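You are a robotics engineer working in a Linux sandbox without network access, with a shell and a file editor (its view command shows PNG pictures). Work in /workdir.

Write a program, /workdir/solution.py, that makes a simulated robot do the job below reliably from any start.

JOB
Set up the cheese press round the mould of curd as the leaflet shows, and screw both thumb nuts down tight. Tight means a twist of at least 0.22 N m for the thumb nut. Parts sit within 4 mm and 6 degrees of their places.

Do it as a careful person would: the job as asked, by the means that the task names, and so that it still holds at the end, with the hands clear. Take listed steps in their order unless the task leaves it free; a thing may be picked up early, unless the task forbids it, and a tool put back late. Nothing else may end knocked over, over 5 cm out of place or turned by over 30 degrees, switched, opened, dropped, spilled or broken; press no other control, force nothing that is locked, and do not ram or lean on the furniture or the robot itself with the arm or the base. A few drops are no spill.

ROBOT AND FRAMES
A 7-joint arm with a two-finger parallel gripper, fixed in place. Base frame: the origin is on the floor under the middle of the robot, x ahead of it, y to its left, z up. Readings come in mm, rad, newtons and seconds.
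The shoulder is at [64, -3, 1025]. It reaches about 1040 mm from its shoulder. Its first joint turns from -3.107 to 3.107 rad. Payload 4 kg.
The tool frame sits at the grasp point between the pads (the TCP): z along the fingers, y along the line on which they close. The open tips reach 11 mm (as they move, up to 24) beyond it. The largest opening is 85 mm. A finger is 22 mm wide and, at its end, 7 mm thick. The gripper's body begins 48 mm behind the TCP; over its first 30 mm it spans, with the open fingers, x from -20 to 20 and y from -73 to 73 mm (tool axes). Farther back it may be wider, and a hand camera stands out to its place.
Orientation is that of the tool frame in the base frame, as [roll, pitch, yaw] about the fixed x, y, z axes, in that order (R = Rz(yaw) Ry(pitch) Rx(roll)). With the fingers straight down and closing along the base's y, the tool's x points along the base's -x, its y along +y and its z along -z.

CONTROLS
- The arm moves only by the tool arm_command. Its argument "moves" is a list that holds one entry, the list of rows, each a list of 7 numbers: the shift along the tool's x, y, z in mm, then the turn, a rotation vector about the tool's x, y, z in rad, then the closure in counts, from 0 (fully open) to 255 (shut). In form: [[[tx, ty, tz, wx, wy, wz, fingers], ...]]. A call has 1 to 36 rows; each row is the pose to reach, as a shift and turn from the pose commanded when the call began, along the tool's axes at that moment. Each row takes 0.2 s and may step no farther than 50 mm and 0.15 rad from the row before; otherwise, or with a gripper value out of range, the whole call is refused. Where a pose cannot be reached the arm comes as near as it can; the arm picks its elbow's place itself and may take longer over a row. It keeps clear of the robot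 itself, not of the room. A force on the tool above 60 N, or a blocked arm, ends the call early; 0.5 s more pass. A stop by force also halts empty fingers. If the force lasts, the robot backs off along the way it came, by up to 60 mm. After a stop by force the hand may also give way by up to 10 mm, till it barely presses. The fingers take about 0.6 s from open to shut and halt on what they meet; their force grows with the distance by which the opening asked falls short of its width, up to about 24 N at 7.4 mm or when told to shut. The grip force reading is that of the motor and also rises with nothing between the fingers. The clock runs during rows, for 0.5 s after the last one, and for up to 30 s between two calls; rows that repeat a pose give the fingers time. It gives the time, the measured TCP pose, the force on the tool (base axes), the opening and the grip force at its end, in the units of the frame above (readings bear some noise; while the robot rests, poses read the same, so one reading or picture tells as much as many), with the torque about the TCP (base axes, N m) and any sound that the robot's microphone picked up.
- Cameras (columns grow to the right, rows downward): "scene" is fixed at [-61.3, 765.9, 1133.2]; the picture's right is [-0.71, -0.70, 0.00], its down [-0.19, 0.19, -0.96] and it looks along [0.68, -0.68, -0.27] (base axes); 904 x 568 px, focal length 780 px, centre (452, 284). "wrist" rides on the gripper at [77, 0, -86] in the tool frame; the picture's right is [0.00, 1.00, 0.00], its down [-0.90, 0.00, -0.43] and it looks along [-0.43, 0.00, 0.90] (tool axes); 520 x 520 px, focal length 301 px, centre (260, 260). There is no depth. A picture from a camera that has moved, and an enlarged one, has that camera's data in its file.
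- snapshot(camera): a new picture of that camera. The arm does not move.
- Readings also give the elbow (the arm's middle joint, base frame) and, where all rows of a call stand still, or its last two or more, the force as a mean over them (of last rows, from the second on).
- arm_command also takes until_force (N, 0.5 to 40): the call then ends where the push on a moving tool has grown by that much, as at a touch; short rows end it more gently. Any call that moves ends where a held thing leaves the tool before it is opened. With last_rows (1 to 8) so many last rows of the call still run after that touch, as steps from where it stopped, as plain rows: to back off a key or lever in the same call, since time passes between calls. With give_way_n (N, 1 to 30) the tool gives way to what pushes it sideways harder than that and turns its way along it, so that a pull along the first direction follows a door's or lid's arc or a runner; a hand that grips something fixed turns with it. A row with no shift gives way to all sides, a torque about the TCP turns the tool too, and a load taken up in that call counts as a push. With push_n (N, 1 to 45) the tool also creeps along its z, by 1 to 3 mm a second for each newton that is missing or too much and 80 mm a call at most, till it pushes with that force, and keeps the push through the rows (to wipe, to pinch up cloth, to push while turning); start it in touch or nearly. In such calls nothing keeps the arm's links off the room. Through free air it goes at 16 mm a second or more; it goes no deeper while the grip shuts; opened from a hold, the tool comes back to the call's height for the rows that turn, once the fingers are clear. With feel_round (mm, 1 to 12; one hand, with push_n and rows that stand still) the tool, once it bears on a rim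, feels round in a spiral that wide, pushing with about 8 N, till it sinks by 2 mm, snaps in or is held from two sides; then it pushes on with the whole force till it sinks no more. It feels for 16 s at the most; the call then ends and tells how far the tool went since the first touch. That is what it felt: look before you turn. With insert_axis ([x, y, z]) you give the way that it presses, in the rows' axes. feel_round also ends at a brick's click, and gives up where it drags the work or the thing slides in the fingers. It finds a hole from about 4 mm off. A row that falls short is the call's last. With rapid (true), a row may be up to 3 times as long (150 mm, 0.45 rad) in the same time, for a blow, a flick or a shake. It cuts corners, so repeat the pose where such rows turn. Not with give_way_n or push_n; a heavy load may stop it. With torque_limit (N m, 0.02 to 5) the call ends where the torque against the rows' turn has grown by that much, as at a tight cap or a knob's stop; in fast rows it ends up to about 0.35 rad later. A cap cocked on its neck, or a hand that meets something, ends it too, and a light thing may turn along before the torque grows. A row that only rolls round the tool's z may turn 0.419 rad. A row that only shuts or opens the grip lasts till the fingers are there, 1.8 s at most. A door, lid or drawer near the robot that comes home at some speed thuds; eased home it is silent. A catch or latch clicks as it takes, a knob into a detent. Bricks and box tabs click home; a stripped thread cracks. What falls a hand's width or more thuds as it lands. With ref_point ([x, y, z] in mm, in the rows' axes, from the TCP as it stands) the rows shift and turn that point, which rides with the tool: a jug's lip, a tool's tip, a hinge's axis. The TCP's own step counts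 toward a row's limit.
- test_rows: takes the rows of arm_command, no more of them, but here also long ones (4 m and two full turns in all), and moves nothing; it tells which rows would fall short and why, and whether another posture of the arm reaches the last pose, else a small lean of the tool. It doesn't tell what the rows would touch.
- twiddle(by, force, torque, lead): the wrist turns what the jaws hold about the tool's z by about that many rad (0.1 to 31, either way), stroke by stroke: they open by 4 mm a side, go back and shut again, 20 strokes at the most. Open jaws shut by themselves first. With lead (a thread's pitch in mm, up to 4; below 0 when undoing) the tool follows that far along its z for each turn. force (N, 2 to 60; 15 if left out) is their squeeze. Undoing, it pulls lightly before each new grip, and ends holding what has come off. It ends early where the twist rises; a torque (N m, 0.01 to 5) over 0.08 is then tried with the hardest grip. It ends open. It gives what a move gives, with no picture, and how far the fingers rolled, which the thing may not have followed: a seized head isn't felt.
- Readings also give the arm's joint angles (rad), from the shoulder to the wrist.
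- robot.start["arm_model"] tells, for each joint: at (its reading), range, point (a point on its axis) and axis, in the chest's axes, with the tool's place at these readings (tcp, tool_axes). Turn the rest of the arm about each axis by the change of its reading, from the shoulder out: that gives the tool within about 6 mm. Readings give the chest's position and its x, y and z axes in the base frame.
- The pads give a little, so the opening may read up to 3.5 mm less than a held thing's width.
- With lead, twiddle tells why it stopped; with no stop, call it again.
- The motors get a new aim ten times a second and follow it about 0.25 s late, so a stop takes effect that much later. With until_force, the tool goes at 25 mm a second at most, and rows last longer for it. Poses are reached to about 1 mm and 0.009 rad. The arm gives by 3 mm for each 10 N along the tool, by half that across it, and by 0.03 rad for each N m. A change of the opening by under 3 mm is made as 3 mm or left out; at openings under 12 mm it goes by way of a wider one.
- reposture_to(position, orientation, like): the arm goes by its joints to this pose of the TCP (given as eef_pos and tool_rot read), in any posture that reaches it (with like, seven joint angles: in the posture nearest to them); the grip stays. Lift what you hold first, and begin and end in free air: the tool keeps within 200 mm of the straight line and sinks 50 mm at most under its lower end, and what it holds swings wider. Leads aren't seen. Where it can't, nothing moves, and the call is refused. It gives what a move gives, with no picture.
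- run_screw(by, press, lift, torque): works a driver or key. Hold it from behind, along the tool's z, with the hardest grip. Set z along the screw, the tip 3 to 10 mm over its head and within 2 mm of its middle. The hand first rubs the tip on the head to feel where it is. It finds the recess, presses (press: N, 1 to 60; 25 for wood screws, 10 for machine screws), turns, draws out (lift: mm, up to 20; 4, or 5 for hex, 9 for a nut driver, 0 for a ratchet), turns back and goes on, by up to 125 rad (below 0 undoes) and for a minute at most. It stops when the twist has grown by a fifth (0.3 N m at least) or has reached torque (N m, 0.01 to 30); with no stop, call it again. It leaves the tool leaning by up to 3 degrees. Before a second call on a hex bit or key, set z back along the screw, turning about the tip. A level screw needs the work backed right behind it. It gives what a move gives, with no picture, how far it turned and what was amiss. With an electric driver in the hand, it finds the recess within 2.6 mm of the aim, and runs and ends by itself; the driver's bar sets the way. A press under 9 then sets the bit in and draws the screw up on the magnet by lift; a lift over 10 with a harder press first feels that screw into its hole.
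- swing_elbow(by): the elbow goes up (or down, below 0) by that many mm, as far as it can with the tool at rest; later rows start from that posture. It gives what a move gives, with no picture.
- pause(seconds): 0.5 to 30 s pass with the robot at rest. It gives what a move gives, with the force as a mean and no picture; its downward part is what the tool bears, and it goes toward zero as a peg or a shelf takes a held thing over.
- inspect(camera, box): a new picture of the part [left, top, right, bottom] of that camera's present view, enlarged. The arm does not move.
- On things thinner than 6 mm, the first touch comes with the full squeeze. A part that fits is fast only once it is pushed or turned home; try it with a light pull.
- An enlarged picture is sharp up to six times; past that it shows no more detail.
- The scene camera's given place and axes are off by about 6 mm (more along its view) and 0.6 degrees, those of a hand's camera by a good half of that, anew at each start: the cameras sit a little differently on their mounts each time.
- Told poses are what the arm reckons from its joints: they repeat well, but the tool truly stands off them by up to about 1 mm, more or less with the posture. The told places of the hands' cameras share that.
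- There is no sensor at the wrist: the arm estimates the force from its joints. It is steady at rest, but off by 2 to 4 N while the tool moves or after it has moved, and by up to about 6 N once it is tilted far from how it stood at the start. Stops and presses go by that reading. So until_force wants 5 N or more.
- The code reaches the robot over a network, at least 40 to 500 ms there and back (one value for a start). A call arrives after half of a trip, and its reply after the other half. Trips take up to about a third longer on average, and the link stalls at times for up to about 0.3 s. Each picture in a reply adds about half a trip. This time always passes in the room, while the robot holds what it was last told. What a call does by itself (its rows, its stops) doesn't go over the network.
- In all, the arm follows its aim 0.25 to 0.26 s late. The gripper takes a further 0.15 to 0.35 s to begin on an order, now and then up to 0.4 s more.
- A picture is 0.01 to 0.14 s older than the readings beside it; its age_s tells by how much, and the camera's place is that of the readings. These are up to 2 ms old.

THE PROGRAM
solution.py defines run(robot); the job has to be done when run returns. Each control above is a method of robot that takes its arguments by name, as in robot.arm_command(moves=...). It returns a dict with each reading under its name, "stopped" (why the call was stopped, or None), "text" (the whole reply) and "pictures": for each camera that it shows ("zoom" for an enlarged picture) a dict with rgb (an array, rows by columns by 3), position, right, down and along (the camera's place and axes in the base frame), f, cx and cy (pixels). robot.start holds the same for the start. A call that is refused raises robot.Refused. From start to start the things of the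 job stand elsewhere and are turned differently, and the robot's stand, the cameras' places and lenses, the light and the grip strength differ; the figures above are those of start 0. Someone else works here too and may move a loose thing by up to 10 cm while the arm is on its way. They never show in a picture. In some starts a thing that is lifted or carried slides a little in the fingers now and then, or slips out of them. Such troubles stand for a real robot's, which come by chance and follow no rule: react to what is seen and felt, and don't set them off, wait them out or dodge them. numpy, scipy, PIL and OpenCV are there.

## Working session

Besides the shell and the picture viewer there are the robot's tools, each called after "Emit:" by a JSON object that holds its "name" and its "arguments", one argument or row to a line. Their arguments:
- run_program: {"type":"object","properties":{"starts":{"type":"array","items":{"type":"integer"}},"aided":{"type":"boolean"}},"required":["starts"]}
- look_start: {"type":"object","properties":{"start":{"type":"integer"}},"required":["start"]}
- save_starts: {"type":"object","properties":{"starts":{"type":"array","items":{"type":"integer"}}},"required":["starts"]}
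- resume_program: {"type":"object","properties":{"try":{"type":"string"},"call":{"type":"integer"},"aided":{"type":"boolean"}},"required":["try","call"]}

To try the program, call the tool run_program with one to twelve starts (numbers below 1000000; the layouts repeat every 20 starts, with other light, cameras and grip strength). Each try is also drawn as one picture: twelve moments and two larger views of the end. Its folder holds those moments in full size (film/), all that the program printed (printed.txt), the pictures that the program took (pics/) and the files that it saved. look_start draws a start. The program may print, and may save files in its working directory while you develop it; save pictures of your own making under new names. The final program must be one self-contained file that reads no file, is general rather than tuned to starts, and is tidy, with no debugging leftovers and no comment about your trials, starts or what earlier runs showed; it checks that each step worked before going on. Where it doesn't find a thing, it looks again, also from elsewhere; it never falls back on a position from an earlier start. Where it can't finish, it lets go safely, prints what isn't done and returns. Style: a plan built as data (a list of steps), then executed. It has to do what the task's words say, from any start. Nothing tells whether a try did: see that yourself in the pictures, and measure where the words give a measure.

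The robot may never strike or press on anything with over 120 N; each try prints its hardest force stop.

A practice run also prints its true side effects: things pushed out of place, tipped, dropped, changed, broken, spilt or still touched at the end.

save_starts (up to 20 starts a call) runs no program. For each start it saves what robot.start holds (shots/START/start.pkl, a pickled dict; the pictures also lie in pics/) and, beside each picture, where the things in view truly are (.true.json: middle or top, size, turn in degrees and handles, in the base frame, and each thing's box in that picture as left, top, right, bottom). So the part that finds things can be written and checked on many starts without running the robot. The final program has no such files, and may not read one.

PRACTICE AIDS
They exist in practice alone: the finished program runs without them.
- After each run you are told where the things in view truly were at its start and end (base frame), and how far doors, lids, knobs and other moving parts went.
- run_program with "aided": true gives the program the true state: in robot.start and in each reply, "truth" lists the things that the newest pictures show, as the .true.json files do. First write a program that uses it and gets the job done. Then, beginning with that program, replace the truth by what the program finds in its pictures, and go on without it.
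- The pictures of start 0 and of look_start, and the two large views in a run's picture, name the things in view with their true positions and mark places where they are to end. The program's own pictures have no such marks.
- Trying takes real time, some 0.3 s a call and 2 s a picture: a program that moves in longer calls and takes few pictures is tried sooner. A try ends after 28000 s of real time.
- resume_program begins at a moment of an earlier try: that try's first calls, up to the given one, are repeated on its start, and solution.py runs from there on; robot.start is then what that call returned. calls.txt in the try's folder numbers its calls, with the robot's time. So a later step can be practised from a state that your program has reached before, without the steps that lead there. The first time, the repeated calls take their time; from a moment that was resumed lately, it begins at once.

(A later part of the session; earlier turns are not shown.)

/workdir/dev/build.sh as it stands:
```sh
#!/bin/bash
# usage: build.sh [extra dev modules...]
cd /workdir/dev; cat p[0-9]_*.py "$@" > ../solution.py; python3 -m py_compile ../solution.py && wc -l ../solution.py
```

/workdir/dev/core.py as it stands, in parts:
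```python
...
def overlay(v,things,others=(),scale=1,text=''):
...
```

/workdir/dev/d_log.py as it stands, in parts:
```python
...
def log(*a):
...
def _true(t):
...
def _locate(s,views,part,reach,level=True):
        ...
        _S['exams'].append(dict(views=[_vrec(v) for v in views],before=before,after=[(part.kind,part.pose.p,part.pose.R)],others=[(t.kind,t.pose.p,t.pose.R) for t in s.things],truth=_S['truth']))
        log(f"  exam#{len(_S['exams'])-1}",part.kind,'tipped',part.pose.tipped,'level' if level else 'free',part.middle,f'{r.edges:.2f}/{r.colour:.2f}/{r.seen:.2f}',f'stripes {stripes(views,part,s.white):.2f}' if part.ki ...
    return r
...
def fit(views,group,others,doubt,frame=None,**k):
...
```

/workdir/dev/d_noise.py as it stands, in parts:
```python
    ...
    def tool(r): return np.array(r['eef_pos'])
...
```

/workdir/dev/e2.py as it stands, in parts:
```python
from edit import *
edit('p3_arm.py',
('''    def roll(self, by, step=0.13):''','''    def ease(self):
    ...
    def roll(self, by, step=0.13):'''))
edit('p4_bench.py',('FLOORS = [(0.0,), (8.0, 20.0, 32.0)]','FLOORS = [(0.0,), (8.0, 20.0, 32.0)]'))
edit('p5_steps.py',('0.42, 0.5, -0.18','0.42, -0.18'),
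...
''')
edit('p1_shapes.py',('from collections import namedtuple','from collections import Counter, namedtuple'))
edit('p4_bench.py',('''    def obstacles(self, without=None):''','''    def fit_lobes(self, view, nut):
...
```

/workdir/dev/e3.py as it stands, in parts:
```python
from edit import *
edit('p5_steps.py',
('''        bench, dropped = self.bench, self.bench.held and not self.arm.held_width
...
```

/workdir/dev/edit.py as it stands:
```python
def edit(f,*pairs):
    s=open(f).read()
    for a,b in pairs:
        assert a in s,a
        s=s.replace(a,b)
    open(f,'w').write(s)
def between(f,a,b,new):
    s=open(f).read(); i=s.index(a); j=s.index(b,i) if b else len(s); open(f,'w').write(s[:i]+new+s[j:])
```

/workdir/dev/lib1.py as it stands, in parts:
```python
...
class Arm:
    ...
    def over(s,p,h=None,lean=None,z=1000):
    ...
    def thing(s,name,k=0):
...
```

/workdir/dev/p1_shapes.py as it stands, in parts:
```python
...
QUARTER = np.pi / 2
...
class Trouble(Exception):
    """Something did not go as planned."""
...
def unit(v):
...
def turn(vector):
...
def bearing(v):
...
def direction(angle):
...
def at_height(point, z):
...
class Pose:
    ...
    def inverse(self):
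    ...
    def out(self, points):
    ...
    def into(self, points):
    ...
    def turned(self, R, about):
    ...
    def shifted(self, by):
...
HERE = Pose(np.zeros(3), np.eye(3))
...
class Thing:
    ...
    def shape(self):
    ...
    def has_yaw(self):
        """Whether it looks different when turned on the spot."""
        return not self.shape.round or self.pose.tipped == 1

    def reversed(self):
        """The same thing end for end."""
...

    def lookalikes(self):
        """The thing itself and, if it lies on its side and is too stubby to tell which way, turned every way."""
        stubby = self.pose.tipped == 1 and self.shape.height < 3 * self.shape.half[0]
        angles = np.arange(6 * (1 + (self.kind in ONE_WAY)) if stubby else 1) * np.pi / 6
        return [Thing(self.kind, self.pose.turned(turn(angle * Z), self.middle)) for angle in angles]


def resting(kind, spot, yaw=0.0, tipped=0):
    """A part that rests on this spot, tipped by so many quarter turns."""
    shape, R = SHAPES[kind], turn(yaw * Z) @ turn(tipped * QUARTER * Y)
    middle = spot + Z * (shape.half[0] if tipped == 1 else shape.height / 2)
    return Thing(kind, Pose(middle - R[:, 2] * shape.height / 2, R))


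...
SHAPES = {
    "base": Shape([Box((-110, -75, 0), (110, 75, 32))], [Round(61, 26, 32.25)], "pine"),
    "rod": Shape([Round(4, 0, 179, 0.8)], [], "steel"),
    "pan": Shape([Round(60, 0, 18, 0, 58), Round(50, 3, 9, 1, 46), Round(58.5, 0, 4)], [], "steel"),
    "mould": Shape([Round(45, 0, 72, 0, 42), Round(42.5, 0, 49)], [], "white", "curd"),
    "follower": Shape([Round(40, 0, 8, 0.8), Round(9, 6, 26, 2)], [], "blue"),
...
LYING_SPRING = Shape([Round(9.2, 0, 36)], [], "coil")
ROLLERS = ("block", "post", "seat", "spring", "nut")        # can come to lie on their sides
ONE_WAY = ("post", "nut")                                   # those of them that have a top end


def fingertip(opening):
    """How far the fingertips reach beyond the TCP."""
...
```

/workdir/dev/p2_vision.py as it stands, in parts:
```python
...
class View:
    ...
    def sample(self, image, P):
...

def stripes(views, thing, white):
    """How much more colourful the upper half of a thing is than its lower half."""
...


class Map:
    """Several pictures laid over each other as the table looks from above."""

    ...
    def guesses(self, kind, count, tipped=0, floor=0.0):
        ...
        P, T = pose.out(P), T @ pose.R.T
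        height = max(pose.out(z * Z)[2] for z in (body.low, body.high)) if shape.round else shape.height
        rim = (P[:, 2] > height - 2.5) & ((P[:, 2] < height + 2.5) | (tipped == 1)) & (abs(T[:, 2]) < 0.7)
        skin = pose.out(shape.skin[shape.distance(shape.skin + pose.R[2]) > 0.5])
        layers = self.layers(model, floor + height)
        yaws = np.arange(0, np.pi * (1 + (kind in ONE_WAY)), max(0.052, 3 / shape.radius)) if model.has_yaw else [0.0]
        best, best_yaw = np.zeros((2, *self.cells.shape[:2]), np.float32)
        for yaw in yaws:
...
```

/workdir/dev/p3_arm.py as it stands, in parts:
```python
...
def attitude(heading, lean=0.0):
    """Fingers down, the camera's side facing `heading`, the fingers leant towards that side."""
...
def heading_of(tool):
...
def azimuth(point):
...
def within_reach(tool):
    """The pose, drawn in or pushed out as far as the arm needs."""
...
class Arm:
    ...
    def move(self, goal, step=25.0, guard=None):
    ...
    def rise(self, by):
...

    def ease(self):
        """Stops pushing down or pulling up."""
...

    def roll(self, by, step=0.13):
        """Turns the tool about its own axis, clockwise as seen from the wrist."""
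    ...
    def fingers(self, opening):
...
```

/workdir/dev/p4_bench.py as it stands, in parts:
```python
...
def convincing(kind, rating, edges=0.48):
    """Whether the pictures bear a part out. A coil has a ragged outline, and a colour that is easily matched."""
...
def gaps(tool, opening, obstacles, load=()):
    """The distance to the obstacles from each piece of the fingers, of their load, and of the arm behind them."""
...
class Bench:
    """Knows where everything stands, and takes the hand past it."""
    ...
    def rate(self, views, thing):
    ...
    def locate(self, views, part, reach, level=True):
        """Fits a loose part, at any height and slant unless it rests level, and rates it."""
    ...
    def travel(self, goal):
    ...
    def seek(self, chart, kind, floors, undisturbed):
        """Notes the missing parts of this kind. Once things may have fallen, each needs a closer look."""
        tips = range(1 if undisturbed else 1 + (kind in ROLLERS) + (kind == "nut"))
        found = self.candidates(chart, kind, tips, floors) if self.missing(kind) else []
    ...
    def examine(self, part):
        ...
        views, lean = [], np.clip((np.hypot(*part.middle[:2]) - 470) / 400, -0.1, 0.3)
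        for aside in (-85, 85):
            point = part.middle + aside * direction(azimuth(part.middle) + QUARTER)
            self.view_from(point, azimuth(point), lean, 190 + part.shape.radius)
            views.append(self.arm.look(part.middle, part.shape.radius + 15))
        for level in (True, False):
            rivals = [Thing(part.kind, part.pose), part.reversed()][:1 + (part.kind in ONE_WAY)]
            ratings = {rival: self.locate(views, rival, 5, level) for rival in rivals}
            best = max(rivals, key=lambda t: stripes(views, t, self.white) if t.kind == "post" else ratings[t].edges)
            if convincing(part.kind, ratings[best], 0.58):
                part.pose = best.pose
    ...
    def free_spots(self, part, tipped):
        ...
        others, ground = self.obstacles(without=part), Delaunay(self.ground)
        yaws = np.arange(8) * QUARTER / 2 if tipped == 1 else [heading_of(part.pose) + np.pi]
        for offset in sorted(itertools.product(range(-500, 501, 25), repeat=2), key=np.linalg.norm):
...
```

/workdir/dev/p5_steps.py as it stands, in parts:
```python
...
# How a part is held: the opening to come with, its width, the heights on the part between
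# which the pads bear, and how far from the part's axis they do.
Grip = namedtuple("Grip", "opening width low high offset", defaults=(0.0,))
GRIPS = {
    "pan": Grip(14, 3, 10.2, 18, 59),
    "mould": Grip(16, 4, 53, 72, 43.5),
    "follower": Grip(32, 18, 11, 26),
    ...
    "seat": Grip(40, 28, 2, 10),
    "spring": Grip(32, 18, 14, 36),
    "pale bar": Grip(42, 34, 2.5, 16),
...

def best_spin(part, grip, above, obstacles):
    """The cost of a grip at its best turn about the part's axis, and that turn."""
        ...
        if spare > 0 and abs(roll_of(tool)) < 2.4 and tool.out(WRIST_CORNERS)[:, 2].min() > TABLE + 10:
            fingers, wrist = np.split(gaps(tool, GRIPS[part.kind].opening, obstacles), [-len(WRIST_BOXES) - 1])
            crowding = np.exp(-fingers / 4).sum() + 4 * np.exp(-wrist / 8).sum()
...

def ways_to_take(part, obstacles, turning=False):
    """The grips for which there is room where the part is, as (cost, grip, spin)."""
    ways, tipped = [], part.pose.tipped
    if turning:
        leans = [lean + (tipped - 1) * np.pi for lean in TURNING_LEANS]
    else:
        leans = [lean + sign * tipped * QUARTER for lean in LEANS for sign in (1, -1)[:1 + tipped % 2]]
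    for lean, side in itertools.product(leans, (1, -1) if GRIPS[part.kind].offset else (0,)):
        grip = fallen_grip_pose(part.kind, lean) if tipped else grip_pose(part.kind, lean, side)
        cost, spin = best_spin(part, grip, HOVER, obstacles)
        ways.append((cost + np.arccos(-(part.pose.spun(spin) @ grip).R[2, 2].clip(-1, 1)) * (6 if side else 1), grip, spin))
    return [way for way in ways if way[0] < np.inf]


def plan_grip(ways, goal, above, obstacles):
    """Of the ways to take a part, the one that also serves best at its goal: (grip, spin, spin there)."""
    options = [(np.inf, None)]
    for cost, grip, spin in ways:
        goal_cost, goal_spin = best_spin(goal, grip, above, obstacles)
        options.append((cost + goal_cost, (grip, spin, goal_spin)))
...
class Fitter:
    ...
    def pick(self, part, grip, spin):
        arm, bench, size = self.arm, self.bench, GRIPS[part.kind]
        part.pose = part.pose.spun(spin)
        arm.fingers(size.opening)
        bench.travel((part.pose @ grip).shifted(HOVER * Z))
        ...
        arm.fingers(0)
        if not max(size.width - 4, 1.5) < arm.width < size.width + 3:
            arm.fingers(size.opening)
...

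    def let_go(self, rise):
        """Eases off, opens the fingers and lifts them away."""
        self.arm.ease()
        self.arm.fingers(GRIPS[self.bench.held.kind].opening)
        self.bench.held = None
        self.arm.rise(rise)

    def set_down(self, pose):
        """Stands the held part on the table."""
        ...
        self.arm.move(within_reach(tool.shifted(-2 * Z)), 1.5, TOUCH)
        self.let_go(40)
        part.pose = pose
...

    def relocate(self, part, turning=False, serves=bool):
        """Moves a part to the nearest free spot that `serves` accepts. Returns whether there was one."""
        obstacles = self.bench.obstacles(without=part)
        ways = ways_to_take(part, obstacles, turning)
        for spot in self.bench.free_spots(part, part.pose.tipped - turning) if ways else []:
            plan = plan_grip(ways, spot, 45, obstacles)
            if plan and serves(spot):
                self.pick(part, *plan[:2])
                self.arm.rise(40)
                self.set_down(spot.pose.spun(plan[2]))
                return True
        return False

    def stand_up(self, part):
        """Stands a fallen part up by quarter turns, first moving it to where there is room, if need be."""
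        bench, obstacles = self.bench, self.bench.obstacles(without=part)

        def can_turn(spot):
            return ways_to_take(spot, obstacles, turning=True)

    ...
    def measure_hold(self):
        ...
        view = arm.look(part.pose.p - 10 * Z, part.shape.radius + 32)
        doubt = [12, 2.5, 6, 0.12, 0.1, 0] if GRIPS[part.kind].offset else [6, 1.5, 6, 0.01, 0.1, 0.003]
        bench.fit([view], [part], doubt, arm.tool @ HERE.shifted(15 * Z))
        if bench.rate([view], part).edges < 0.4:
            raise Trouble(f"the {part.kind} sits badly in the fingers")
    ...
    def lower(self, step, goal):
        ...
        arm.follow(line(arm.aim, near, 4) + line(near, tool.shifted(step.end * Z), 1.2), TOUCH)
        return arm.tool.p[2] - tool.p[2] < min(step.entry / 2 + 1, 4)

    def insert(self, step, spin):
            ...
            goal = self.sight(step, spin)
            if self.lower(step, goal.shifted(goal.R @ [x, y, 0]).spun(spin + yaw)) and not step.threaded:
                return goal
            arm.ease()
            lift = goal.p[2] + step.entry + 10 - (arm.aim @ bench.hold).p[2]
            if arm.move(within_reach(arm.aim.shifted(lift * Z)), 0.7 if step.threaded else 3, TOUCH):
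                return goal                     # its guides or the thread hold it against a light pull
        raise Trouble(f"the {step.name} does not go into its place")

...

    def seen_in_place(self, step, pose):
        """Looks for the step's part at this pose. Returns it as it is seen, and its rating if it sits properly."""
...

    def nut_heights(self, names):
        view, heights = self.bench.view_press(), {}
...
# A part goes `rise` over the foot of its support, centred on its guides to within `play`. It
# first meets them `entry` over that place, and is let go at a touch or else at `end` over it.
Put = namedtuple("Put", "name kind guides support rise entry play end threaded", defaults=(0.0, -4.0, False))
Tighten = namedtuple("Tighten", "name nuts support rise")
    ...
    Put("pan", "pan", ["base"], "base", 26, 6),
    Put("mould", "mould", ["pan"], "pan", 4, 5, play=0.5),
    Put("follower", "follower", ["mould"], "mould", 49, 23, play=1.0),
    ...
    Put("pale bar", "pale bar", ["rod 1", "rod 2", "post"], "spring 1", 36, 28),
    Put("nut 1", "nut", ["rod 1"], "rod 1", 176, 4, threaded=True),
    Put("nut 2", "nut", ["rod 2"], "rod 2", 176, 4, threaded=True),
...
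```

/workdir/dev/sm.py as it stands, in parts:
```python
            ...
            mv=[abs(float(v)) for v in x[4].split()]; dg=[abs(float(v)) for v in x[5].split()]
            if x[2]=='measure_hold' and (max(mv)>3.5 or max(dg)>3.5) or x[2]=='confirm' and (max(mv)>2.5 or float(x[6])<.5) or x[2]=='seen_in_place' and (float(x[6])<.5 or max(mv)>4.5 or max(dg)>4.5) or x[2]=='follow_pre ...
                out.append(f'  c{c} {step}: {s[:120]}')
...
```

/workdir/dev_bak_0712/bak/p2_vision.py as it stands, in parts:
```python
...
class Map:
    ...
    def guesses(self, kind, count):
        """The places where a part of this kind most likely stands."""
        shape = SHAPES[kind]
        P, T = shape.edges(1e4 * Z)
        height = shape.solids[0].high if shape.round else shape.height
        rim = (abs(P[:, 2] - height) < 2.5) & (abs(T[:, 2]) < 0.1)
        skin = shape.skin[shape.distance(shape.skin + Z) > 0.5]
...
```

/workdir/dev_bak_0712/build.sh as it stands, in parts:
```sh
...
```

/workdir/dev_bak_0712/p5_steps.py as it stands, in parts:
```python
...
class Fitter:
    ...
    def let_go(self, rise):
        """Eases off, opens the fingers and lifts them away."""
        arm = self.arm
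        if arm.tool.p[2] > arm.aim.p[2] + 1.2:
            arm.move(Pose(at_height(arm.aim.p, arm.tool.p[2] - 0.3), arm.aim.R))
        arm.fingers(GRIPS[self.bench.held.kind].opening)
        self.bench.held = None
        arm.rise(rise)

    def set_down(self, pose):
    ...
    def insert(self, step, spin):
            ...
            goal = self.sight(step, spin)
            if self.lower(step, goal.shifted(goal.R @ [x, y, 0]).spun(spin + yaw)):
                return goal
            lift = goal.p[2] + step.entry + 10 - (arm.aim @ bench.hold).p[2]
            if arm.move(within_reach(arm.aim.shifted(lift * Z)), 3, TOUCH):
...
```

```bash
cd /workdir; cat runs/031_start*/log.txt runs/025_start*/log.txt | awk '/== /{sub(/.*== /,""); s=$0} /IN dz/{sub(/.*IN dz /,""); print s":"$1}' | sed 's/ [12]:/:/' | python3 -c "
import sys,collections
D=collections.defaultdict(list)
for l in sys.stdin: k,v=l.split(':'); D[k].append(float(v))
for k,v in D.items(): v.sort(); print(k,len(v),v[:2],v[len(v)//2],v[-4:])"
cd dev; cat > e4.py <<'EOF'
from edit import *
edit('p5_steps.py',
('''        doubt = [12, 2.5, 6, 0.12, 0.1, 0] if GRIPS[part.kind].offset else [6, 1.5, 6, 0.01, 0.1, 0.003]
        bench.fit([view], [part], doubt, arm.tool @ HERE.shifted(15 * Z))
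''','''        bench.fit([view], [part], GRIPS[part.kind].doubt, Pose(arm.tool.out(15 * Z), part.pose.R))
'''),
('''# which the pads bear, and how far from the part's axis they do.
Grip = namedtuple("Grip", "opening width low high offset", defaults=(0.0,))
''','''# which the pads bear, how far from its axis they do, and how it may shift and turn in them.
Grip = namedtuple("Grip", "opening width low high offset doubt", defaults=(0.0, (3, 1.5, 6, 0.01, 0.1, 0.003)))
'''),
('Grip(14, 3, 10.2, 18, 59)','Grip(14, 3, 10.2, 18, 59, (12, 2.5, 6, 0.12, 0.1, 0))'),
('Grip(16, 4, 53, 72, 43.5)','Grip(16, 4, 53, 72, 43.5, (8, 2.5, 6, 0.12, 0.1, 0))'),
('Grip(32, 18, 14, 36)','Grip(32, 18, 14, 36, doubt=(0.5, 1.5, 6, 0.01, 0.03, 0.003))'),
('''.spun(spin + yaw)) and not step.threaded:
                return goal
            arm.ease()
''','''.spun(spin + yaw)):
                return goal
'''),
('''0.7 if step.threaded else 3, TOUCH):
                return goal                     # its guides or the thread hold it against a light pull
''','''3, TOUCH):
                return goal                     # its guides hold it already
'''),
('< min(step.entry / 2 + 1, 4)','< step.slack'),
('play end threaded", defaults=(0.0, -4.0, False))','play end slack", defaults=(0.0, -4.0, 4.0))'),
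('threaded=True','slack=1.8'),('4, 5, play=0.5)','4, 5, play=0.5, slack=3.5)'),
('''# first meets them `entry` over that place, and is let go at a touch or else at `end` over it.
''','''# first meets them `entry` over that place. It is lowered to `end` over it, or till it touches,
# and is in when it has come to within `slack` of its place.
'''),
('''        self.arm.ease()
        self.arm.fingers(GRIPS[self.bench.held.kind].opening)
        self.bench.held = None
        self.arm.rise(rise)
''','''        arm = self.arm
        if abs(arm.tool.p[2] - arm.aim.p[2]) > 1.2:
            arm.move(Pose(at_height(arm.aim.p, arm.tool.p[2] - 0.3), arm.aim.R))
        arm.fingers(GRIPS[self.bench.held.kind].opening)
        self.bench.held = None
        arm.rise(rise)
'''))
between('p3_arm.py','    def ease(self):','    def roll(','')
between('p5_steps.py','    def seen_in_place(','    def nut_heights(','''    def check_place(self, step, pose):
        """Notes the step's part at this pose and looks at the press. Returns the part as seen, and its rating."""
        bench = self.bench
        bench.press[step.name] = Thing(step.kind, pose)
        try:
            view = bench.view_press()
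        finally:
            part = bench.press.pop(step.name)
        seen = Thing(step.kind, part.pose)
        bench.fit([view], [seen], [2, 2, 8, 0.06, 0.06, 0])
        return part, seen, bench.rate([view], seen)

    def put(self, step):
        """Puts one part in place and checks that it is there."""
        spin = self.take(step)
        goal = self.insert(step, spin)
        self.let_go(max(step.entry + 10, 35))
        part, seen, rating = self.check_place(step, goal)
        if rating.edges < 0.3:
            raise Trouble(f"the {step.name} did not stay in its place")
        if step.kind == "nut" and seen.pose.R[2, 2] < np.cos(0.08):
            self.bench.loose.append(seen)
            raise Trouble(f"the {step.name} sits askew")
        self.bench.press[step.name] = part

    def recover(self, step):
        """Frees the hand and finds out where things are. A part that was lost may have slid into its place."""
        bench = self.bench
        self.free_hand()
        if bench.press and isinstance(step, Put) and bench.missing(step.kind):
            part, _, rating = self.check_place(step, self.goal_of(step, self.guides_of(step)))
            if convincing(step.kind, rating, 0.54) and rating.colour > 0.2:
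                bench.press[step.name] = part
        bench.survey()

''')
edit('p5_steps.py',('"""Notes the step\'s part at this pose and looks at the press. Returns the part as seen, and its rating."""','"""Looks for the step\'s part at this pose. Returns it as expected and as seen, and its rating."""'))
edit('sm.py',("x[2]=='seen_in_place'","x[2]=='check_place'"),("float(x[6])<.5 or max(mv)>4.5","float(x[6])<.5 or max(mv)>6"))
EOF
python3 e4.py; ./build.sh d_log.py; grep -E "^ *(10[0-9]|11[0-2]) " /workdir/runs/031_start57/calls.txt | cut -c1-120 | head -14
```

```text
pan 24 [-3.5, -3.4] -0.5 [0.4, 0.5, 0.7, 1.3]
mould 23 [-0.4, -0.1] 0.5 [1.2, 1.8, 1.9, 2.3]
follower 23 [-0.9, -0.8] -0.2 [0.1, 0.2, 0.3, 1.0]
block 23 [-0.0, -0.0] 0.5 [1.1, 1.2, 1.3, 2.4]
dark bar 22 [-0.6, -0.4] 0.2 [0.9, 1.0, 1.1, 2.0]
post 23 [-0.5, -0.1] 0.7 [1.5, 1.5, 1.8, 3.5]
seat 37 [0.4, 0.5] 1.1 [1.4, 1.4, 1.5, 1.7]
spring 33 [0.4, 0.5] 1.3 [2.0, 2.0, 2.1, 2.5]
pale bar 16 [-1.1, -0.7] 0.0 [0.5, 0.8, 1.2, 3.8]
nut 15 [-0.6, -0.4] 0.6 [1.2, 1.6, 1.7, 2.1]
1511 ../solution.py
100 172.3 s arm_command
101 173.2 s arm_command
102 173.5 s inspect
103 175.2 s arm_command
104 176.2 s arm_command
105 177.3 s arm_command
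106 180.6 s arm_command
107 181.9 s arm_command
108 182.8 s arm_command
109 184.0 s arm_command
110 187.4 s arm_command
111 188.8 s arm_command
112 189.7 s arm_command
```

View /workdir/runs/031_start57/film.png

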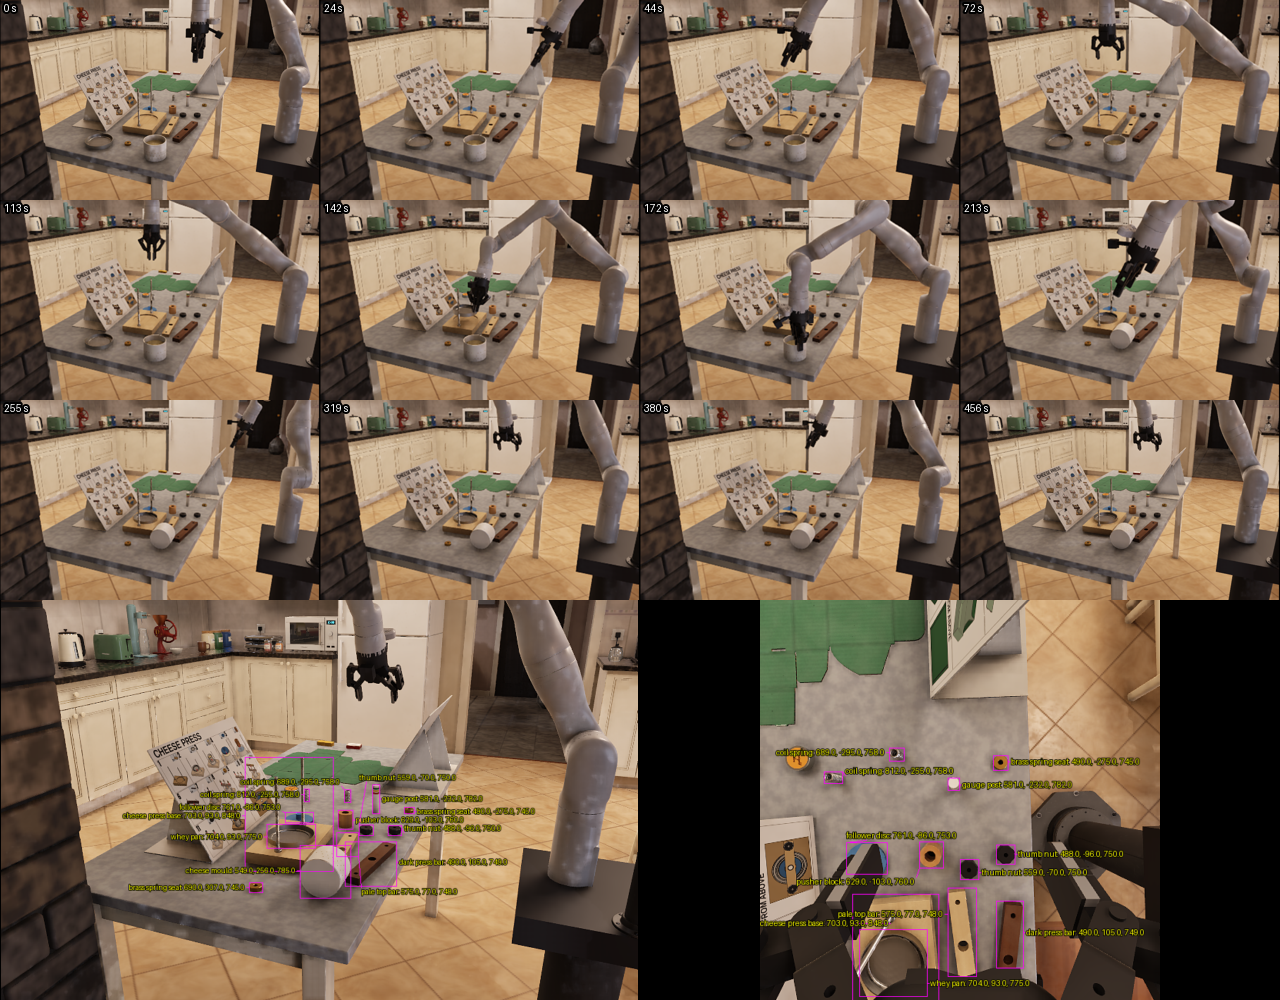

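```bash
cd /workdir/dev; cat > e5.py <<'EOF'
from edit import *
edit('p1_shapes.py',
('''        return not self.shape.round or self.pose.tipped == 1
''','''        return not self.shape.round or abs(self.pose.R[2, 2]) < 0.88
'''),
('''        stubby = self.pose.tipped == 1 and self.shape.height < 3 * self.shape.half[0]
''','''        stubby = self.pose.tipped == 1 and self.shape.round and self.shape.height < 3 * self.shape.half[0]
'''),
('''    shape, R = SHAPES[kind], turn(yaw * Z) @ turn(tipped * QUARTER * Y)
    middle = spot + Z * (shape.half[0] if tipped == 1 else shape.height / 2)
''','''    shape = SHAPES[kind]
    R = turn(yaw * Z) @ turn(tipped * QUARTER * (Y if shape.round else X))
    middle = spot + Z * (shape.half[1] if tipped == 1 else shape.height / 2)
'''),
('''ROLLERS = ("block", "post", "seat", "spring", "nut")        # can come to lie on their sides
ONE_WAY = ("post", "nut")                                   # those of them that have a top end
''','''# Parts that can come to lie on their sides: some are turned upright in the hand, some tipped onto their feet.
TURNED, TIPPED = ("block", "post", "seat", "spring", "nut"), ("mould", "dark bar", "pale bar")
ONE_WAY = ("post", "nut", "mould", "dark bar")      # those of them that have a top end
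'''),
('''    def lookalikes(self):''','''    def on_edge(self, side):
        """The same thing tilted onto the edge of its foot at this side, not so far that it would fall over."""
        outward = self.pose.R @ side
        angle = 0.75 * np.arctan2(self.shape.half[1], self.shape.height / 2)
        edge = self.pose.p + self.shape.half[1] * outward
        return Thing(self.kind, self.pose.turned(turn(angle * np.cross(Z, outward)), edge))

    def lookalikes(self):'''))
edit('p2_vision.py',
('if shape.round else shape.height\n','if shape.round else P[:, 2].max()\n'),
('''        yaws = np.arange(0, np.pi * (1 + (kind in ONE_WAY)), max(0.052, 3 / shape.radius)) if model.has_yaw else [0.0]
''','''        period = 2 * np.pi if tipped and kind in ONE_WAY else np.pi
        yaws = np.arange(0, period, max(0.052, 3 / shape.radius)) if model.has_yaw else [0.0]
'''))
edit('p4_bench.py',
('(kind in ROLLERS)','(kind in TURNED + TIPPED)'),
('''        for aside in (-85, 85):
            point = part.middle + aside * direction(azimuth(part.middle) + QUARTER)
''','''        aside = 85 * direction(azimuth(part.middle) + QUARTER)
        if part.kind in TIPPED and part.pose.tipped:        # its top and its foot have to show
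            aside = 150 * part.pose.R[:, 2]
        for point in (part.middle - aside, part.middle + aside):
'''),
('''        for level in (True, False):
            rivals = [Thing(part.kind, part.pose), part.reversed()][:1 + (part.kind in ONE_WAY)]
''','''        either_way = part.kind in ONE_WAY and (part.kind in TURNED or part.pose.tipped)
        for level in (True, False):
            rivals = [Thing(part.kind, part.pose), part.reversed()][:1 + either_way]
'''),
('''if tipped == 1 else [heading_of(part.pose) + np.pi]''','''if tipped == 1 or part.kind in TIPPED else [0.0]'''))
edit('p5_steps.py',
('''def best_spin(part, grip, above, obstacles):''','''def endwise_grip_poses(part):
    """Poses of the tool, in the frame of a lying part, with one pad on its top and one on its foot."""
    top = at_height(part.middle, part.middle[2] + part.shape.half[1])
    for side, lean in itertools.product((-QUARTER, QUARTER), (0.0, 0.2, -0.2)):
        R = attitude(bearing(part.pose.R[:, 2]) + side, lean)
        tip = top - (9 + part.shape.half[1] / 5) * Z
        yield part.pose.inverse() @ Pose(tip - fingertip(part.shape.height) * R[:, 2], R)


def jaws(kind, grip):
    """The opening to come with for a grip, and the width of the part in it."""
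    height = SHAPES[kind].height
    return (min(height + 14, 85), height) if abs(grip.R[2, 1]) > 0.7 else GRIPS[kind][:2]


def best_spin(part, grip, above, obstacles):'''),
('gaps(tool, GRIPS[part.kind].opening, obstacles)','gaps(tool, jaws(part.kind, grip)[0], obstacles)'),
('''        arm, bench, size = self.arm, self.bench, GRIPS[part.kind]
''','''        arm, bench, (opening, width) = self.arm, self.bench, jaws(part.kind, grip)
'''),
('arm.fingers(size.opening)','arm.fingers(opening)'),
('max(size.width - 4, 1.5) < arm.width < size.width + 3','max(width - 4, 1.5) < arm.width < width + 3'),
('''    def let_go(self, rise):
        """Eases off, opens the fingers and lifts them away."""
''','''    def let_go(self, rise, back=0):
        """Eases off, opens the fingers, draws them back and lifts them away."""
'''),
('''        arm.fingers(GRIPS[self.bench.held.kind].opening)
        self.bench.held = None
''','''        arm.fingers(jaws(self.bench.held.kind, self.bench.hold.inverse())[0])
        self.bench.held = None
        if back:
            arm.move(within_reach(arm.aim @ HERE.shifted(-back * Z)), 2)
'''),
('''    def set_down(self, pose):''','''    def set_down(self, pose, back=0):'''),
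('self.let_go(40)','self.let_go(40, back)'))
between('p5_steps.py','def ways_to_take(','def plan_grip(','''def ways_to_take(part, obstacles, turning=False):
    """The grips for which there is room where the part is, as (cost, grip, spin)."""
    kind, tipped, ways = part.kind, part.pose.tipped, []
    if not tipped:
        grips = [grip_pose(kind, lean, side) for lean in LEANS for side in ((1, -1) if GRIPS[kind].offset else (0,))]
    elif kind in TIPPED:
        grips = endwise_grip_poses(part)
    elif turning:
        grips = [fallen_grip_pose(kind, lean + (tipped - 1) * np.pi) for lean in TURNING_LEANS]
    else:
        grips = [fallen_grip_pose(kind, lean + way * tipped * QUARTER) for lean in LEANS for way in (1, -1)]
    for grip in grips:
        cost, spin = best_spin(part, grip, HOVER, obstacles)
        lean = np.arccos(np.clip(-(part.pose.spun(spin) @ grip).R[2, 2], -1, 1))
        ways.append((cost + lean * (6 if GRIPS[kind].offset else 1), grip, spin))
    return [way for way in ways if way[0] < np.inf]


''')
between('p5_steps.py','    def relocate(','    def stand_up(','''    def relocate(self, part, turning=False, serves=bool):
        """Moves a part to the nearest free spot that `serves` accepts, if need be a quarter turn more upright.

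        Returns whether there was such a spot.
        """
        obstacles, tipping = self.bench.obstacles(without=part), turning and part.kind in TIPPED
        ways = ways_to_take(part, obstacles, turning)
        for spot in self.bench.free_spots(part, part.pose.tipped - turning) if ways else []:
            goal = spot.on_edge(unit(at_height(-part.pose.R[2], 0))) if tipping else spot
            plan = plan_grip(ways, goal, 45, obstacles)
            if plan and serves(spot):
                self.pick(part, *plan[:2])
                self.arm.rise(40)
                self.set_down(goal.pose.spun(plan[2]), back=30 * tipping)
                part.pose = spot.pose.spun(plan[2])
                return True
        return False

''')
EOF
python3 e5.py
cat > d_side.py <<'EOF'


def _run(robot):
    f=Fitter(robot); b=f.bench; a=f.arm; f.free_hand(); b.survey()
    rng=np.random.default_rng(int(abs(b.press['base'].pose.p[1])*10)); done=[]
    for kind in ('dark bar','pale bar','mould'):
        _S['step']='lay '+kind; log('==','lay',kind)
        part=[t for t in b.loose if t.kind==kind][0]; ob=b.obstacles(without=part)
        try:
            ways=ways_to_take(part,ob) if kind!='mould' else [(c,g,s) for g in (grip_pose(kind,-.4,sd) for sd in(1,-1)) for c,s in [best_spin(part,g,HOVER,ob)] if c<np.inf]
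            for spot in b.free_spots(part,1):
                if np.hypot(*(spot.middle-part.middle)[:2])<60 or rng.random()<.8: continue
                goal=Thing(kind,spot.pose.turned(turn(-.3*spot.pose.R[:,int(kind=='mould')]),spot.middle).shifted((24 if kind!='mould' else 14)*Z))
                plan=plan_grip(ways,goal,45,ob)
                if plan: break
            else: log('cannot lay'); continue
            f.pick(part,*plan[:2]); a.rise(60); tool=goal.pose.spun(plan[2])@b.hold.inverse(); b.travel(tool.shifted(10*Z)); a.move(tool,2,TOUCH)
            f.let_go(60,30); part.pose=spot.pose; b.loose.append(part); done.append(part); b.retreat()
        except Trouble as e: log('lay failed',e); f.free_hand()
    b.loose=[t for t in b.loose if t not in done]; _S['all']={}
    _S['step']='survey'; log('== survey'); b.survey()
    for x in _S['all'].values():
        if any(k in x['name'] for k in('mould','bar')): log('TRUE',x['name'],x['centre'],x['tilt'],x.get('yaw'))
    for part in [t for t in b.loose if t.pose.tipped]:
        _S['step']='stand '+part.kind; log('==',_S['step'],part.pose.tipped,part.middle)
        try: f.stand_up(part); log('STOOD',part.kind,_true(part))
        except Trouble as e: f.free_hand()
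EOF
sed -i 's/lambda s,pose:log(.  set down at/lambda s,pose,back=0:log('"'"'  set down at/' d_log.py; grep -n "set down" d_log.py | cut -c1-100; ./build.sh d_log.py d_side.py
```

```text
80:_wrap(Fitter,'set_down',lambda s,pose,back=0:log('  set down at',pose.p)); _wrap(Fitter,'lower',a
1577 ../solution.py
```

Emit:
{"name": "run_program", "arguments": {
  "starts": [0,9,17],
  "aided": true
}}

```text
start 0: the program ran to its end; ended at 198 s after 128 calls; force stops 0; side effects: none; picture: runs/032_start0/film.png
truly, at the start (base frame, mm): cheese press base middle [619.0, 179.0, 848.0], turned -90.0 degrees; gauge post middle [573.0, -189.0, 782.0], turned -105.0 degrees; whey pan middle [656.0, 408.0, 749.0], turned 170.0 degrees; cheese mould middle [485.0, 371.0, 776.0], turned 168.0 degrees; follower disc middle [653.0, -59.0, 753.0], turned 46.0 degrees; pusher block middle [495.0, -157.0, 760.0], turned 106.0 degrees; dark press bar middle [438.0, 156.0, 749.0], turned -96.0 degrees; pale top bar middle [507.0, 129.0, 748.0], turned -90.0 degrees; brass spring seat middle [437.0, -72.0, 745.0], turned 82.0 degrees; coil spring middle [725.0, 26.0, 758.0], turned 30.0 degrees; brass spring seat middle [558.0, -101.0, 745.0], turned -103.0 degrees; coil spring middle [487.0, -73.0, 758.0], turned 9.0 degrees; thumb nut middle [721.0, -165.0, 750.0], turned -151.0 degrees; thumb nut middle [502.0, -242.0, 750.0], turned -138.0 degrees
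truly, at the end (base frame, mm): cheese press base middle [619.0, 179.0, 848.0], turned -90.0 degrees; gauge post middle [573.0, -189.0, 782.0], turned -105.0 degrees; whey pan middle [656.0, 408.0, 749.0], turned 170.0 degrees; cheese mould middle [485.0, 371.0, 776.0], turned 168.0 degrees; follower disc middle [653.0, -59.0, 753.0], turned 46.0 degrees; pusher block middle [495.0, -157.0, 760.0], turned 106.0 degrees; dark press bar middle [438.0, 156.0, 749.0], turned -96.0 degrees; pale top bar middle [507.0, -24.0, 748.0], turned -171.0 degrees; brass spring seat middle [437.0, -72.0, 745.0], turned 82.0 degrees; coil spring middle [725.0, 26.0, 758.0], turned 30.0 degrees; brass spring seat middle [558.0, -101.0, 745.0], turned -103.0 degrees; coil spring middle [487.0, -73.0, 758.0], turned 9.0 degrees; thumb nut middle [721.0, -165.0, 750.0], turned -151.0 degrees; thumb nut middle [502.0, -242.0, 750.0], turned -138.0 degrees
truly, parts that move: green mailer right lid wing turns from 90 (shut) to 0 (open) degrees: 0 at the start, 0 to 0 on the way, 0 at the end

start 9: the program ran to its end; ended at 254 s after 156 calls; force stops 0; side effects: none; picture: runs/032_start9/film.png
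truly, at the start (base frame, mm): cheese press base middle [644.0, 117.0, 848.0], turned -98.0 degrees; gauge post middle [635.0, -182.0, 782.0], turned -57.0 degrees; whey pan middle [665.0, 350.0, 749.0], turned -95.0 degrees; cheese mould middle [509.0, 349.0, 776.0], turned -153.0 degrees; follower disc middle [668.0, -283.0, 753.0], turned -125.0 degrees; pusher block middle [550.0, -163.0, 760.0], turned 55.0 degrees; dark press bar middle [441.0, 110.0, 749.0], turned -92.0 degrees; pale top bar middle [512.0, 66.0, 748.0], turned -93.0 degrees; brass spring seat middle [623.0, -102.0, 745.0], turned -147.0 degrees; coil spring middle [421.0, -81.0, 758.0], turned 75.0 degrees; brass spring seat middle [575.0, -46.0, 745.0], turned 83.0 degrees; coil spring middle [465.0, -77.0, 758.0], turned 125.0 degrees; thumb nut middle [702.0, -83.0, 750.0], turned -43.0 degrees; thumb nut middle [837.0, -131.0, 750.0], turned -120.0 degrees; leaflet middle [476.0, -615.0, 873.0], turned 90.0 degrees
truly, at the end (base frame, mm): cheese press base middle [644.0, 117.0, 848.0], turned -98.0 degrees; gauge post middle [635.0, -182.0, 782.0], turned -57.0 degrees; whey pan middle [665.0, 350.0, 749.0], turned -95.0 degrees; cheese mould middle [473.0, 303.0, 776.0], turned -27.0 degrees; follower disc middle [668.0, -283.0, 753.0], turned -125.0 degrees; pusher block middle [550.0, -163.0, 760.0], turned 55.0 degrees; dark press bar middle [441.0, 110.0, 749.0], turned -92.0 degrees; pale top bar middle [512.0, 66.0, 748.0], turned -93.0 degrees; brass spring seat middle [623.0, -102.0, 745.0], turned -147.0 degrees; coil spring middle [421.0, -81.0, 758.0], turned 75.0 degrees; brass spring seat middle [575.0, -46.0, 745.0], turned 83.0 degrees; coil spring middle [465.0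, -77.0, 758.0], turned 125.0 degrees; thumb nut middle [702.0, -83.0, 750.0], turned -43.0 degrees; thumb nut middle [837.0, -131.0, 750.0], turned -120.0 degrees
truly, parts that move: green mailer right lid wing turns from 90 (shut) to 0 (open) degrees: 0 at the start, 0 to 0 on the way, 0 at the end

start 17: the program ran to its end; ended at 315 s after 158 calls; force stops 0; side effects: none; picture: runs/032_start17/film.png
truly, at the start (base frame, mm): cheese press base middle [703.0, 93.0, 848.0], turned -87.0 degrees; gauge post middle [581.0, -233.0, 782.0], turned -89.0 degrees; whey pan middle [811.0, 342.0, 749.0], turned -21.0 degrees; cheese mould middle [546.0, 348.0, 776.0], turned 68.0 degrees; follower disc middle [761.0, -87.0, 753.0], turned -97.0 degrees; pusher block middle [629.0, -103.0, 760.0], turned -140.0 degrees; dark press bar middle [490.0, 105.0, 749.0], turned -98.0 degrees; pale top bar middle [575.0, 77.0, 748.0], turned -85.0 degrees; brass spring seat middle [690.0, 307.0, 745.0], turned 42.0 degrees; coil spring middle [812.0, -255.0, 758.0], turned -156.0 degrees; brass spring seat middle [490.0, -275.0, 745.0], turned 163.0 degrees; coil spring middle [689.0, -296.0, 758.0], turned 71.0 degrees; thumb nut middle [559.0, -70.0, 750.0], turned -167.0 degrees; thumb nut middle [488.0, -96.0, 750.0], turned -111.0 degrees
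truly, at the end (base frame, mm): 
truly, parts that move: green mailer right lid wing turns from 90 (shut) to 0 (open) degrees: 0 at the start, 0 to 0 on the way, 0 at the end
```

```bash
cd /workdir; for s in 0 9 17; do echo "-- $s"; grep -v "confirm\|reposture" runs/032_start$s/log.txt | cut -c9-150; done
```

```text
-- 0
c67] survey 13 clutter 1335 missing []
c67] == lay dark bar
c67] cannot lay
c67] == lay pale bar
c67]   grip lean 0.18 roll 1.3 tipped 0 at [507.7 128.7]
c88] == lay mould
c88] cannot lay
c88] == survey
c128]   exam#0 pale bar tipped 0 level [508.2 -24.7 748.0] 0.88/0.61/0.97  err[ 1.2 -0.7  0.0] tilt0
c128] survey 13 clutter 1335 missing []
c128] TRUE cheese mould [485.0, 371.0, 776.0] 0 168.0
c128] TRUE dark press bar [438.0, 156.0, 749.0] 0 -96.0
c128] TRUE pale top bar [507.0, -24.0, 748.0] 0 -171.0
c128] real 163
-- 9
c67] survey 13 clutter 1229 missing []
c67] == lay dark bar
c67] cannot lay
c67] == lay pale bar
c67] cannot lay
c67] == lay mould
c67]   grip lean -0.4 roll -0.6 tipped 0 at [508.6 348.1]
c88] == survey
c128]   exam#0 mould tipped 1 level [465.1 301.0 785.0] 0.74/0.68/0.78  err[0.1 0.0 0.0] tilt90
c128]   exam#1 mould tipped 1 level [465.1 301.0 785.0] 0.71/0.70/0.77  err[ 0.1 -0.0  0.0] tilt90
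c128] survey 13 clutter 1229 missing []
c128] TRUE cheese mould [465.0, 301.0, 785.0] 90 -137.0
c128] TRUE dark press bar [441.0, 110.0, 749.0] 0 -92.0
c128] TRUE pale top bar [512.0, 66.0, 748.0] 0 -93.0
c128] == stand mould 1 [465.1 301.0 785.0]
c128]   grip lean 0.0 roll 0.1 tipped 1 at [440.6 327.3]
c141]   set down at [474.9 301.0 768.0]
c156]   exam#2 mould tipped 0 level [471.5 302.6 776.0] 0.37/0.77/0.88  err[-1.5 -0.4  0.0] tilt180
c156]   exam#3 mould tipped 0 free [473.8 302.3 774.8] 0.61/0.82/0.88  err[ 0.8 -0.7 -1.2] tilt180
c156] STOOD mould err[ 0.8 -0.7 -1.2] tilt180
c156] real 200
-- 17
c67] survey 13 clutter 1187 missing []
c67] == lay dark bar
c67] cannot lay
c67] == lay pale bar
c67] cannot lay
c67] == lay mould
c67]   grip lean -0.4 roll -0.8 tipped 0 at [545.0 347.2]
c89] == survey
c129]   exam#0 mould tipped 1 level [496.9 304.7 785.0] 0.74/0.65/0.75  err[-0.1 -1.3  0.0] tilt90
c129]   exam#1 mould tipped 1 level [496.9 304.7 785.0] 0.69/0.66/0.76  err[-0.1 -1.3  0.0] tilt90
c129] survey 13 clutter 1186 missing []
c129] TRUE cheese mould [497.0, 306.0, 785.0] 90 42.0
c129] TRUE dark press bar [490.0, 105.0, 749.0] 0 -98.0
c129] TRUE pale top bar [575.0, 77.0, 748.0] 0 -85.0
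c129] == stand mould 1 [496.9 304.7 785.0]
c129]   grip lean -0.0 roll 0.1 tipped 1 at [472.8 331.5]
c142]   set down at [506.7 304.7 768.0]
c157]   exam#2 mould tipped 0 level [503.2 303.6 776.0] 0.28/0.72/0.89  err[-20.8  -0.4 -19.0] tilt146
c157]   exam#3 mould tipped 0 free [506.4 303.9 777.1] 0.49/0.80/0.86  err[-17.6  -0.1 -17.9] tilt146
c158] real 225
```

```bash
cd /workdir/dev; cat > t55.py <<'EOF'
from t30 import *
ims=[]
for a in sys.argv[1:]:
    run,ns=a.split(':'); L=load(run)
    for n in map(int,ns.split(',')):
        e=L['exams'][n]
        for r in e['views']: ims.append(overlay(rec_view(r),TT(e['after']),(),text=f'{run} {n}'))
sheet(ims,'/workdir/v/f.png',4,330)
EOF
python3 t55.py 032_start9:0,3 032_start17:0,3
```

```text
(no output)
```

View /workdir/v/f.png

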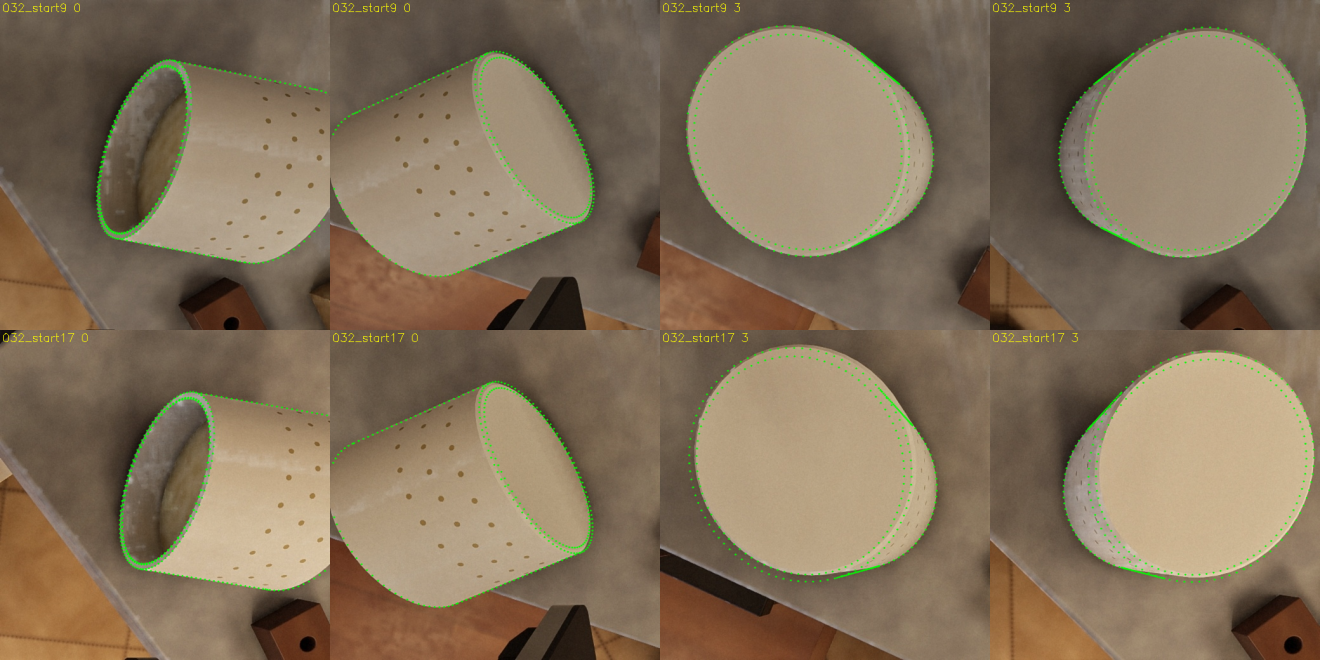

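```bash
cd /workdir/dev; cat > t56.py <<'EOF'
from t36 import *
for run in RUNS:
    L=load(run); row=[]
    E=[e for e in L.get('exams',[]) if e['before'][0]=='post']
    for e in E[::2][:2]:
        b=Bench(FakeArm()); b.white=L['white']; b.loose=[]; V=[rec_view(r) for r in e['views']]; t=TT([e['before']])[0]
        R=[t,t.reversed()]; Q=[b.locate(V,x,5) for x in R]
        row.append(' '.join('%.2f/%.2f'%(q.edges,stripes(V,x,b.white)) for q,x in zip(Q,R)))
    print(run,row)
EOF
python3 t56.py
cat > e6.py <<'EOF'
from edit import *
edit('p2_vision.py',('class Map:','''def hollow(views, thing):
    """How much more uneven the middle of a thing's top looks than the middle of its foot."""
    disc = thing.shape.half[1] * np.array([r * direction(k * np.pi / 8) for r in (0.2, 0.45, 0.75) for k in range(16)])
    below, above = sorted(views, key=lambda view: thing.pose.into(view.camera.p)[2])
    ends = ((above, disc + thing.shape.height * Z), (below, disc))
    return np.subtract(*(view.sample(view.log, thing.pose.out(P)[None]).std(1).mean() for view, P in ends))


class Map:'''))
edit('p4_bench.py',('150 * part.pose.R[:, 2]','115 * part.pose.R[:, 2]'),
('''            best = max(rivals, key=lambda t: stripes(views, t, self.white) if t.kind == "post" else ratings[t].edges)
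''','''            best = max(rivals, key=lambda t: hollow(views, t) if t.kind in TIPPED else ratings[t].edges)
'''))
between('p2_vision.py','def stripes(','def hollow(','')
edit('d_log.py',("f'stripes {stripes(views,part,s.white):.2f}' if part.kind=='post'","f'hollow {hollow(views,part):.2f}' if part.kind in TIPPED"))
EOF
cat > d_resume.py <<'EOF'


_fp=Bench.find_press
def _find_press(s,views):
    _fp(s,views); f=_S['fitter']
    for step in PLAN[:NDONE]: s.press[step.name]=Thing(step.kind,f.goal_of(step,f.guides_of(step)))
Bench.find_press=_find_press
_run0=_run
def _run(robot):
    robot.start['pictures']=robot.snapshot(camera='wrist')['pictures']
    del PLAN[NDONE+NMORE:]
    _run0(robot)
EOF
grep -n "slipped" /workdir/runs/025_start40/log.txt
```

```text
023_start0 []
023_start2 ['0.73/0.25 0.46/-0.25', '0.75/0.26 0.43/-0.25']
023_start5 ['0.78/0.11 0.59/-0.11']
023_start8 []
024_start11 ['0.44/-0.20 0.79/0.21', '0.81/0.07 0.68/-0.07']
024_start4 ['0.83/0.22 0.48/-0.21', '0.81/0.09 0.61/-0.10']
024_start5 ['0.81/0.22 0.48/-0.21']
024_start7 ['0.83/0.22 0.50/-0.21', '0.79/0.08 0.64/-0.08']
024_start8 ['0.80/0.23 0.35/-0.23', '0.84/0.07 0.71/-0.07']
53:[ 313.7 c151] TROUBLE insert the part slipped out of the fingers
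```

```bash
cd /workdir/dev; python3 e6.py; echo "NDONE,NMORE=4,1" > /tmp/n.py; ./build.sh d_log.py d_resume.py /tmp/n.py
```

```text
1563 ../solution.py
```

Emit:
{"name": "resume_program", "arguments": {
  "try": "025_start40",
  "call": 151,
  "aided": true
}}

```text
start 40: the program ran to its end; ended at 608 s after 171 calls; force stops 0; side effects: none; picture: runs/033_start40/film.png
truly, at the start (base frame, mm): cheese press base middle [619.0, 178.0, 848.0], turned -90.0 degrees; gauge post middle [573.0, -189.0, 782.0], turned -105.0 degrees; whey pan middle [656.0, 407.0, 749.0], turned 170.0 degrees; cheese mould middle [485.0, 371.0, 776.0], turned 168.0 degrees; follower disc middle [653.0, -60.0, 753.0], turned 46.0 degrees; pusher block middle [495.0, -157.0, 760.0], turned 106.0 degrees; dark press bar middle [438.0, 156.0, 749.0], turned -96.0 degrees; pale top bar middle [507.0, 129.0, 748.0], turned -90.0 degrees; brass spring seat middle [437.0, -72.0, 745.0], turned 82.0 degrees; coil spring middle [725.0, 26.0, 758.0], turned 30.0 degrees; brass spring seat middle [558.0, -101.0, 745.0], turned -103.0 degrees; coil spring middle [487.0, -73.0, 758.0], turned 9.0 degrees; thumb nut middle [721.0, -165.0, 750.0], turned -151.0 degrees; thumb nut middle [502.0, -242.0, 750.0], turned -138.0 degrees; leaflet middle [917.0, 208.0, 873.0], turned -80.0 degrees
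truly, at the end (base frame, mm): cheese press base middle [619.0, 178.0, 848.0], turned -90.0 degrees; gauge post middle [573.0, -189.0, 782.0], turned -105.0 degrees; whey pan middle [620.0, 179.0, 775.0], turned -99.0 degrees; cheese mould middle [620.0, 179.0, 806.0], turned -149.0 degrees; follower disc middle [620.0, 179.0, 832.0], turned 46.0 degrees; pusher block middle [620.0, 179.0, 847.0], turned 91.0 degrees; dark press bar middle [619.0, 179.0, 876.0], turned 90.0 degrees; pale top bar middle [507.0, 129.0, 748.0], turned -90.0 degrees; brass spring seat middle [437.0, -72.0, 745.0], turned 82.0 degrees; coil spring middle [725.0, 26.0, 758.0], turned 30.0 degrees; brass spring seat middle [558.0, -101.0, 745.0], turned -103.0 degrees; coil spring middle [487.0, -73.0, 758.0], turned 9.0 degrees; thumb nut middle [721.0, -165.0, 750.0], turned -151.0 degrees; thumb nut middle [502.0, -242.0, 750.0], turned -138.0 degrees
truly, parts that move: green mailer right lid wing turns from 90 (shut) to 0 (open) degrees: 0 at the start, 0 to 0 on the way, 0 at the end
dark bar: the dark bar was not found
The press is set up and both nuts are tight.
```

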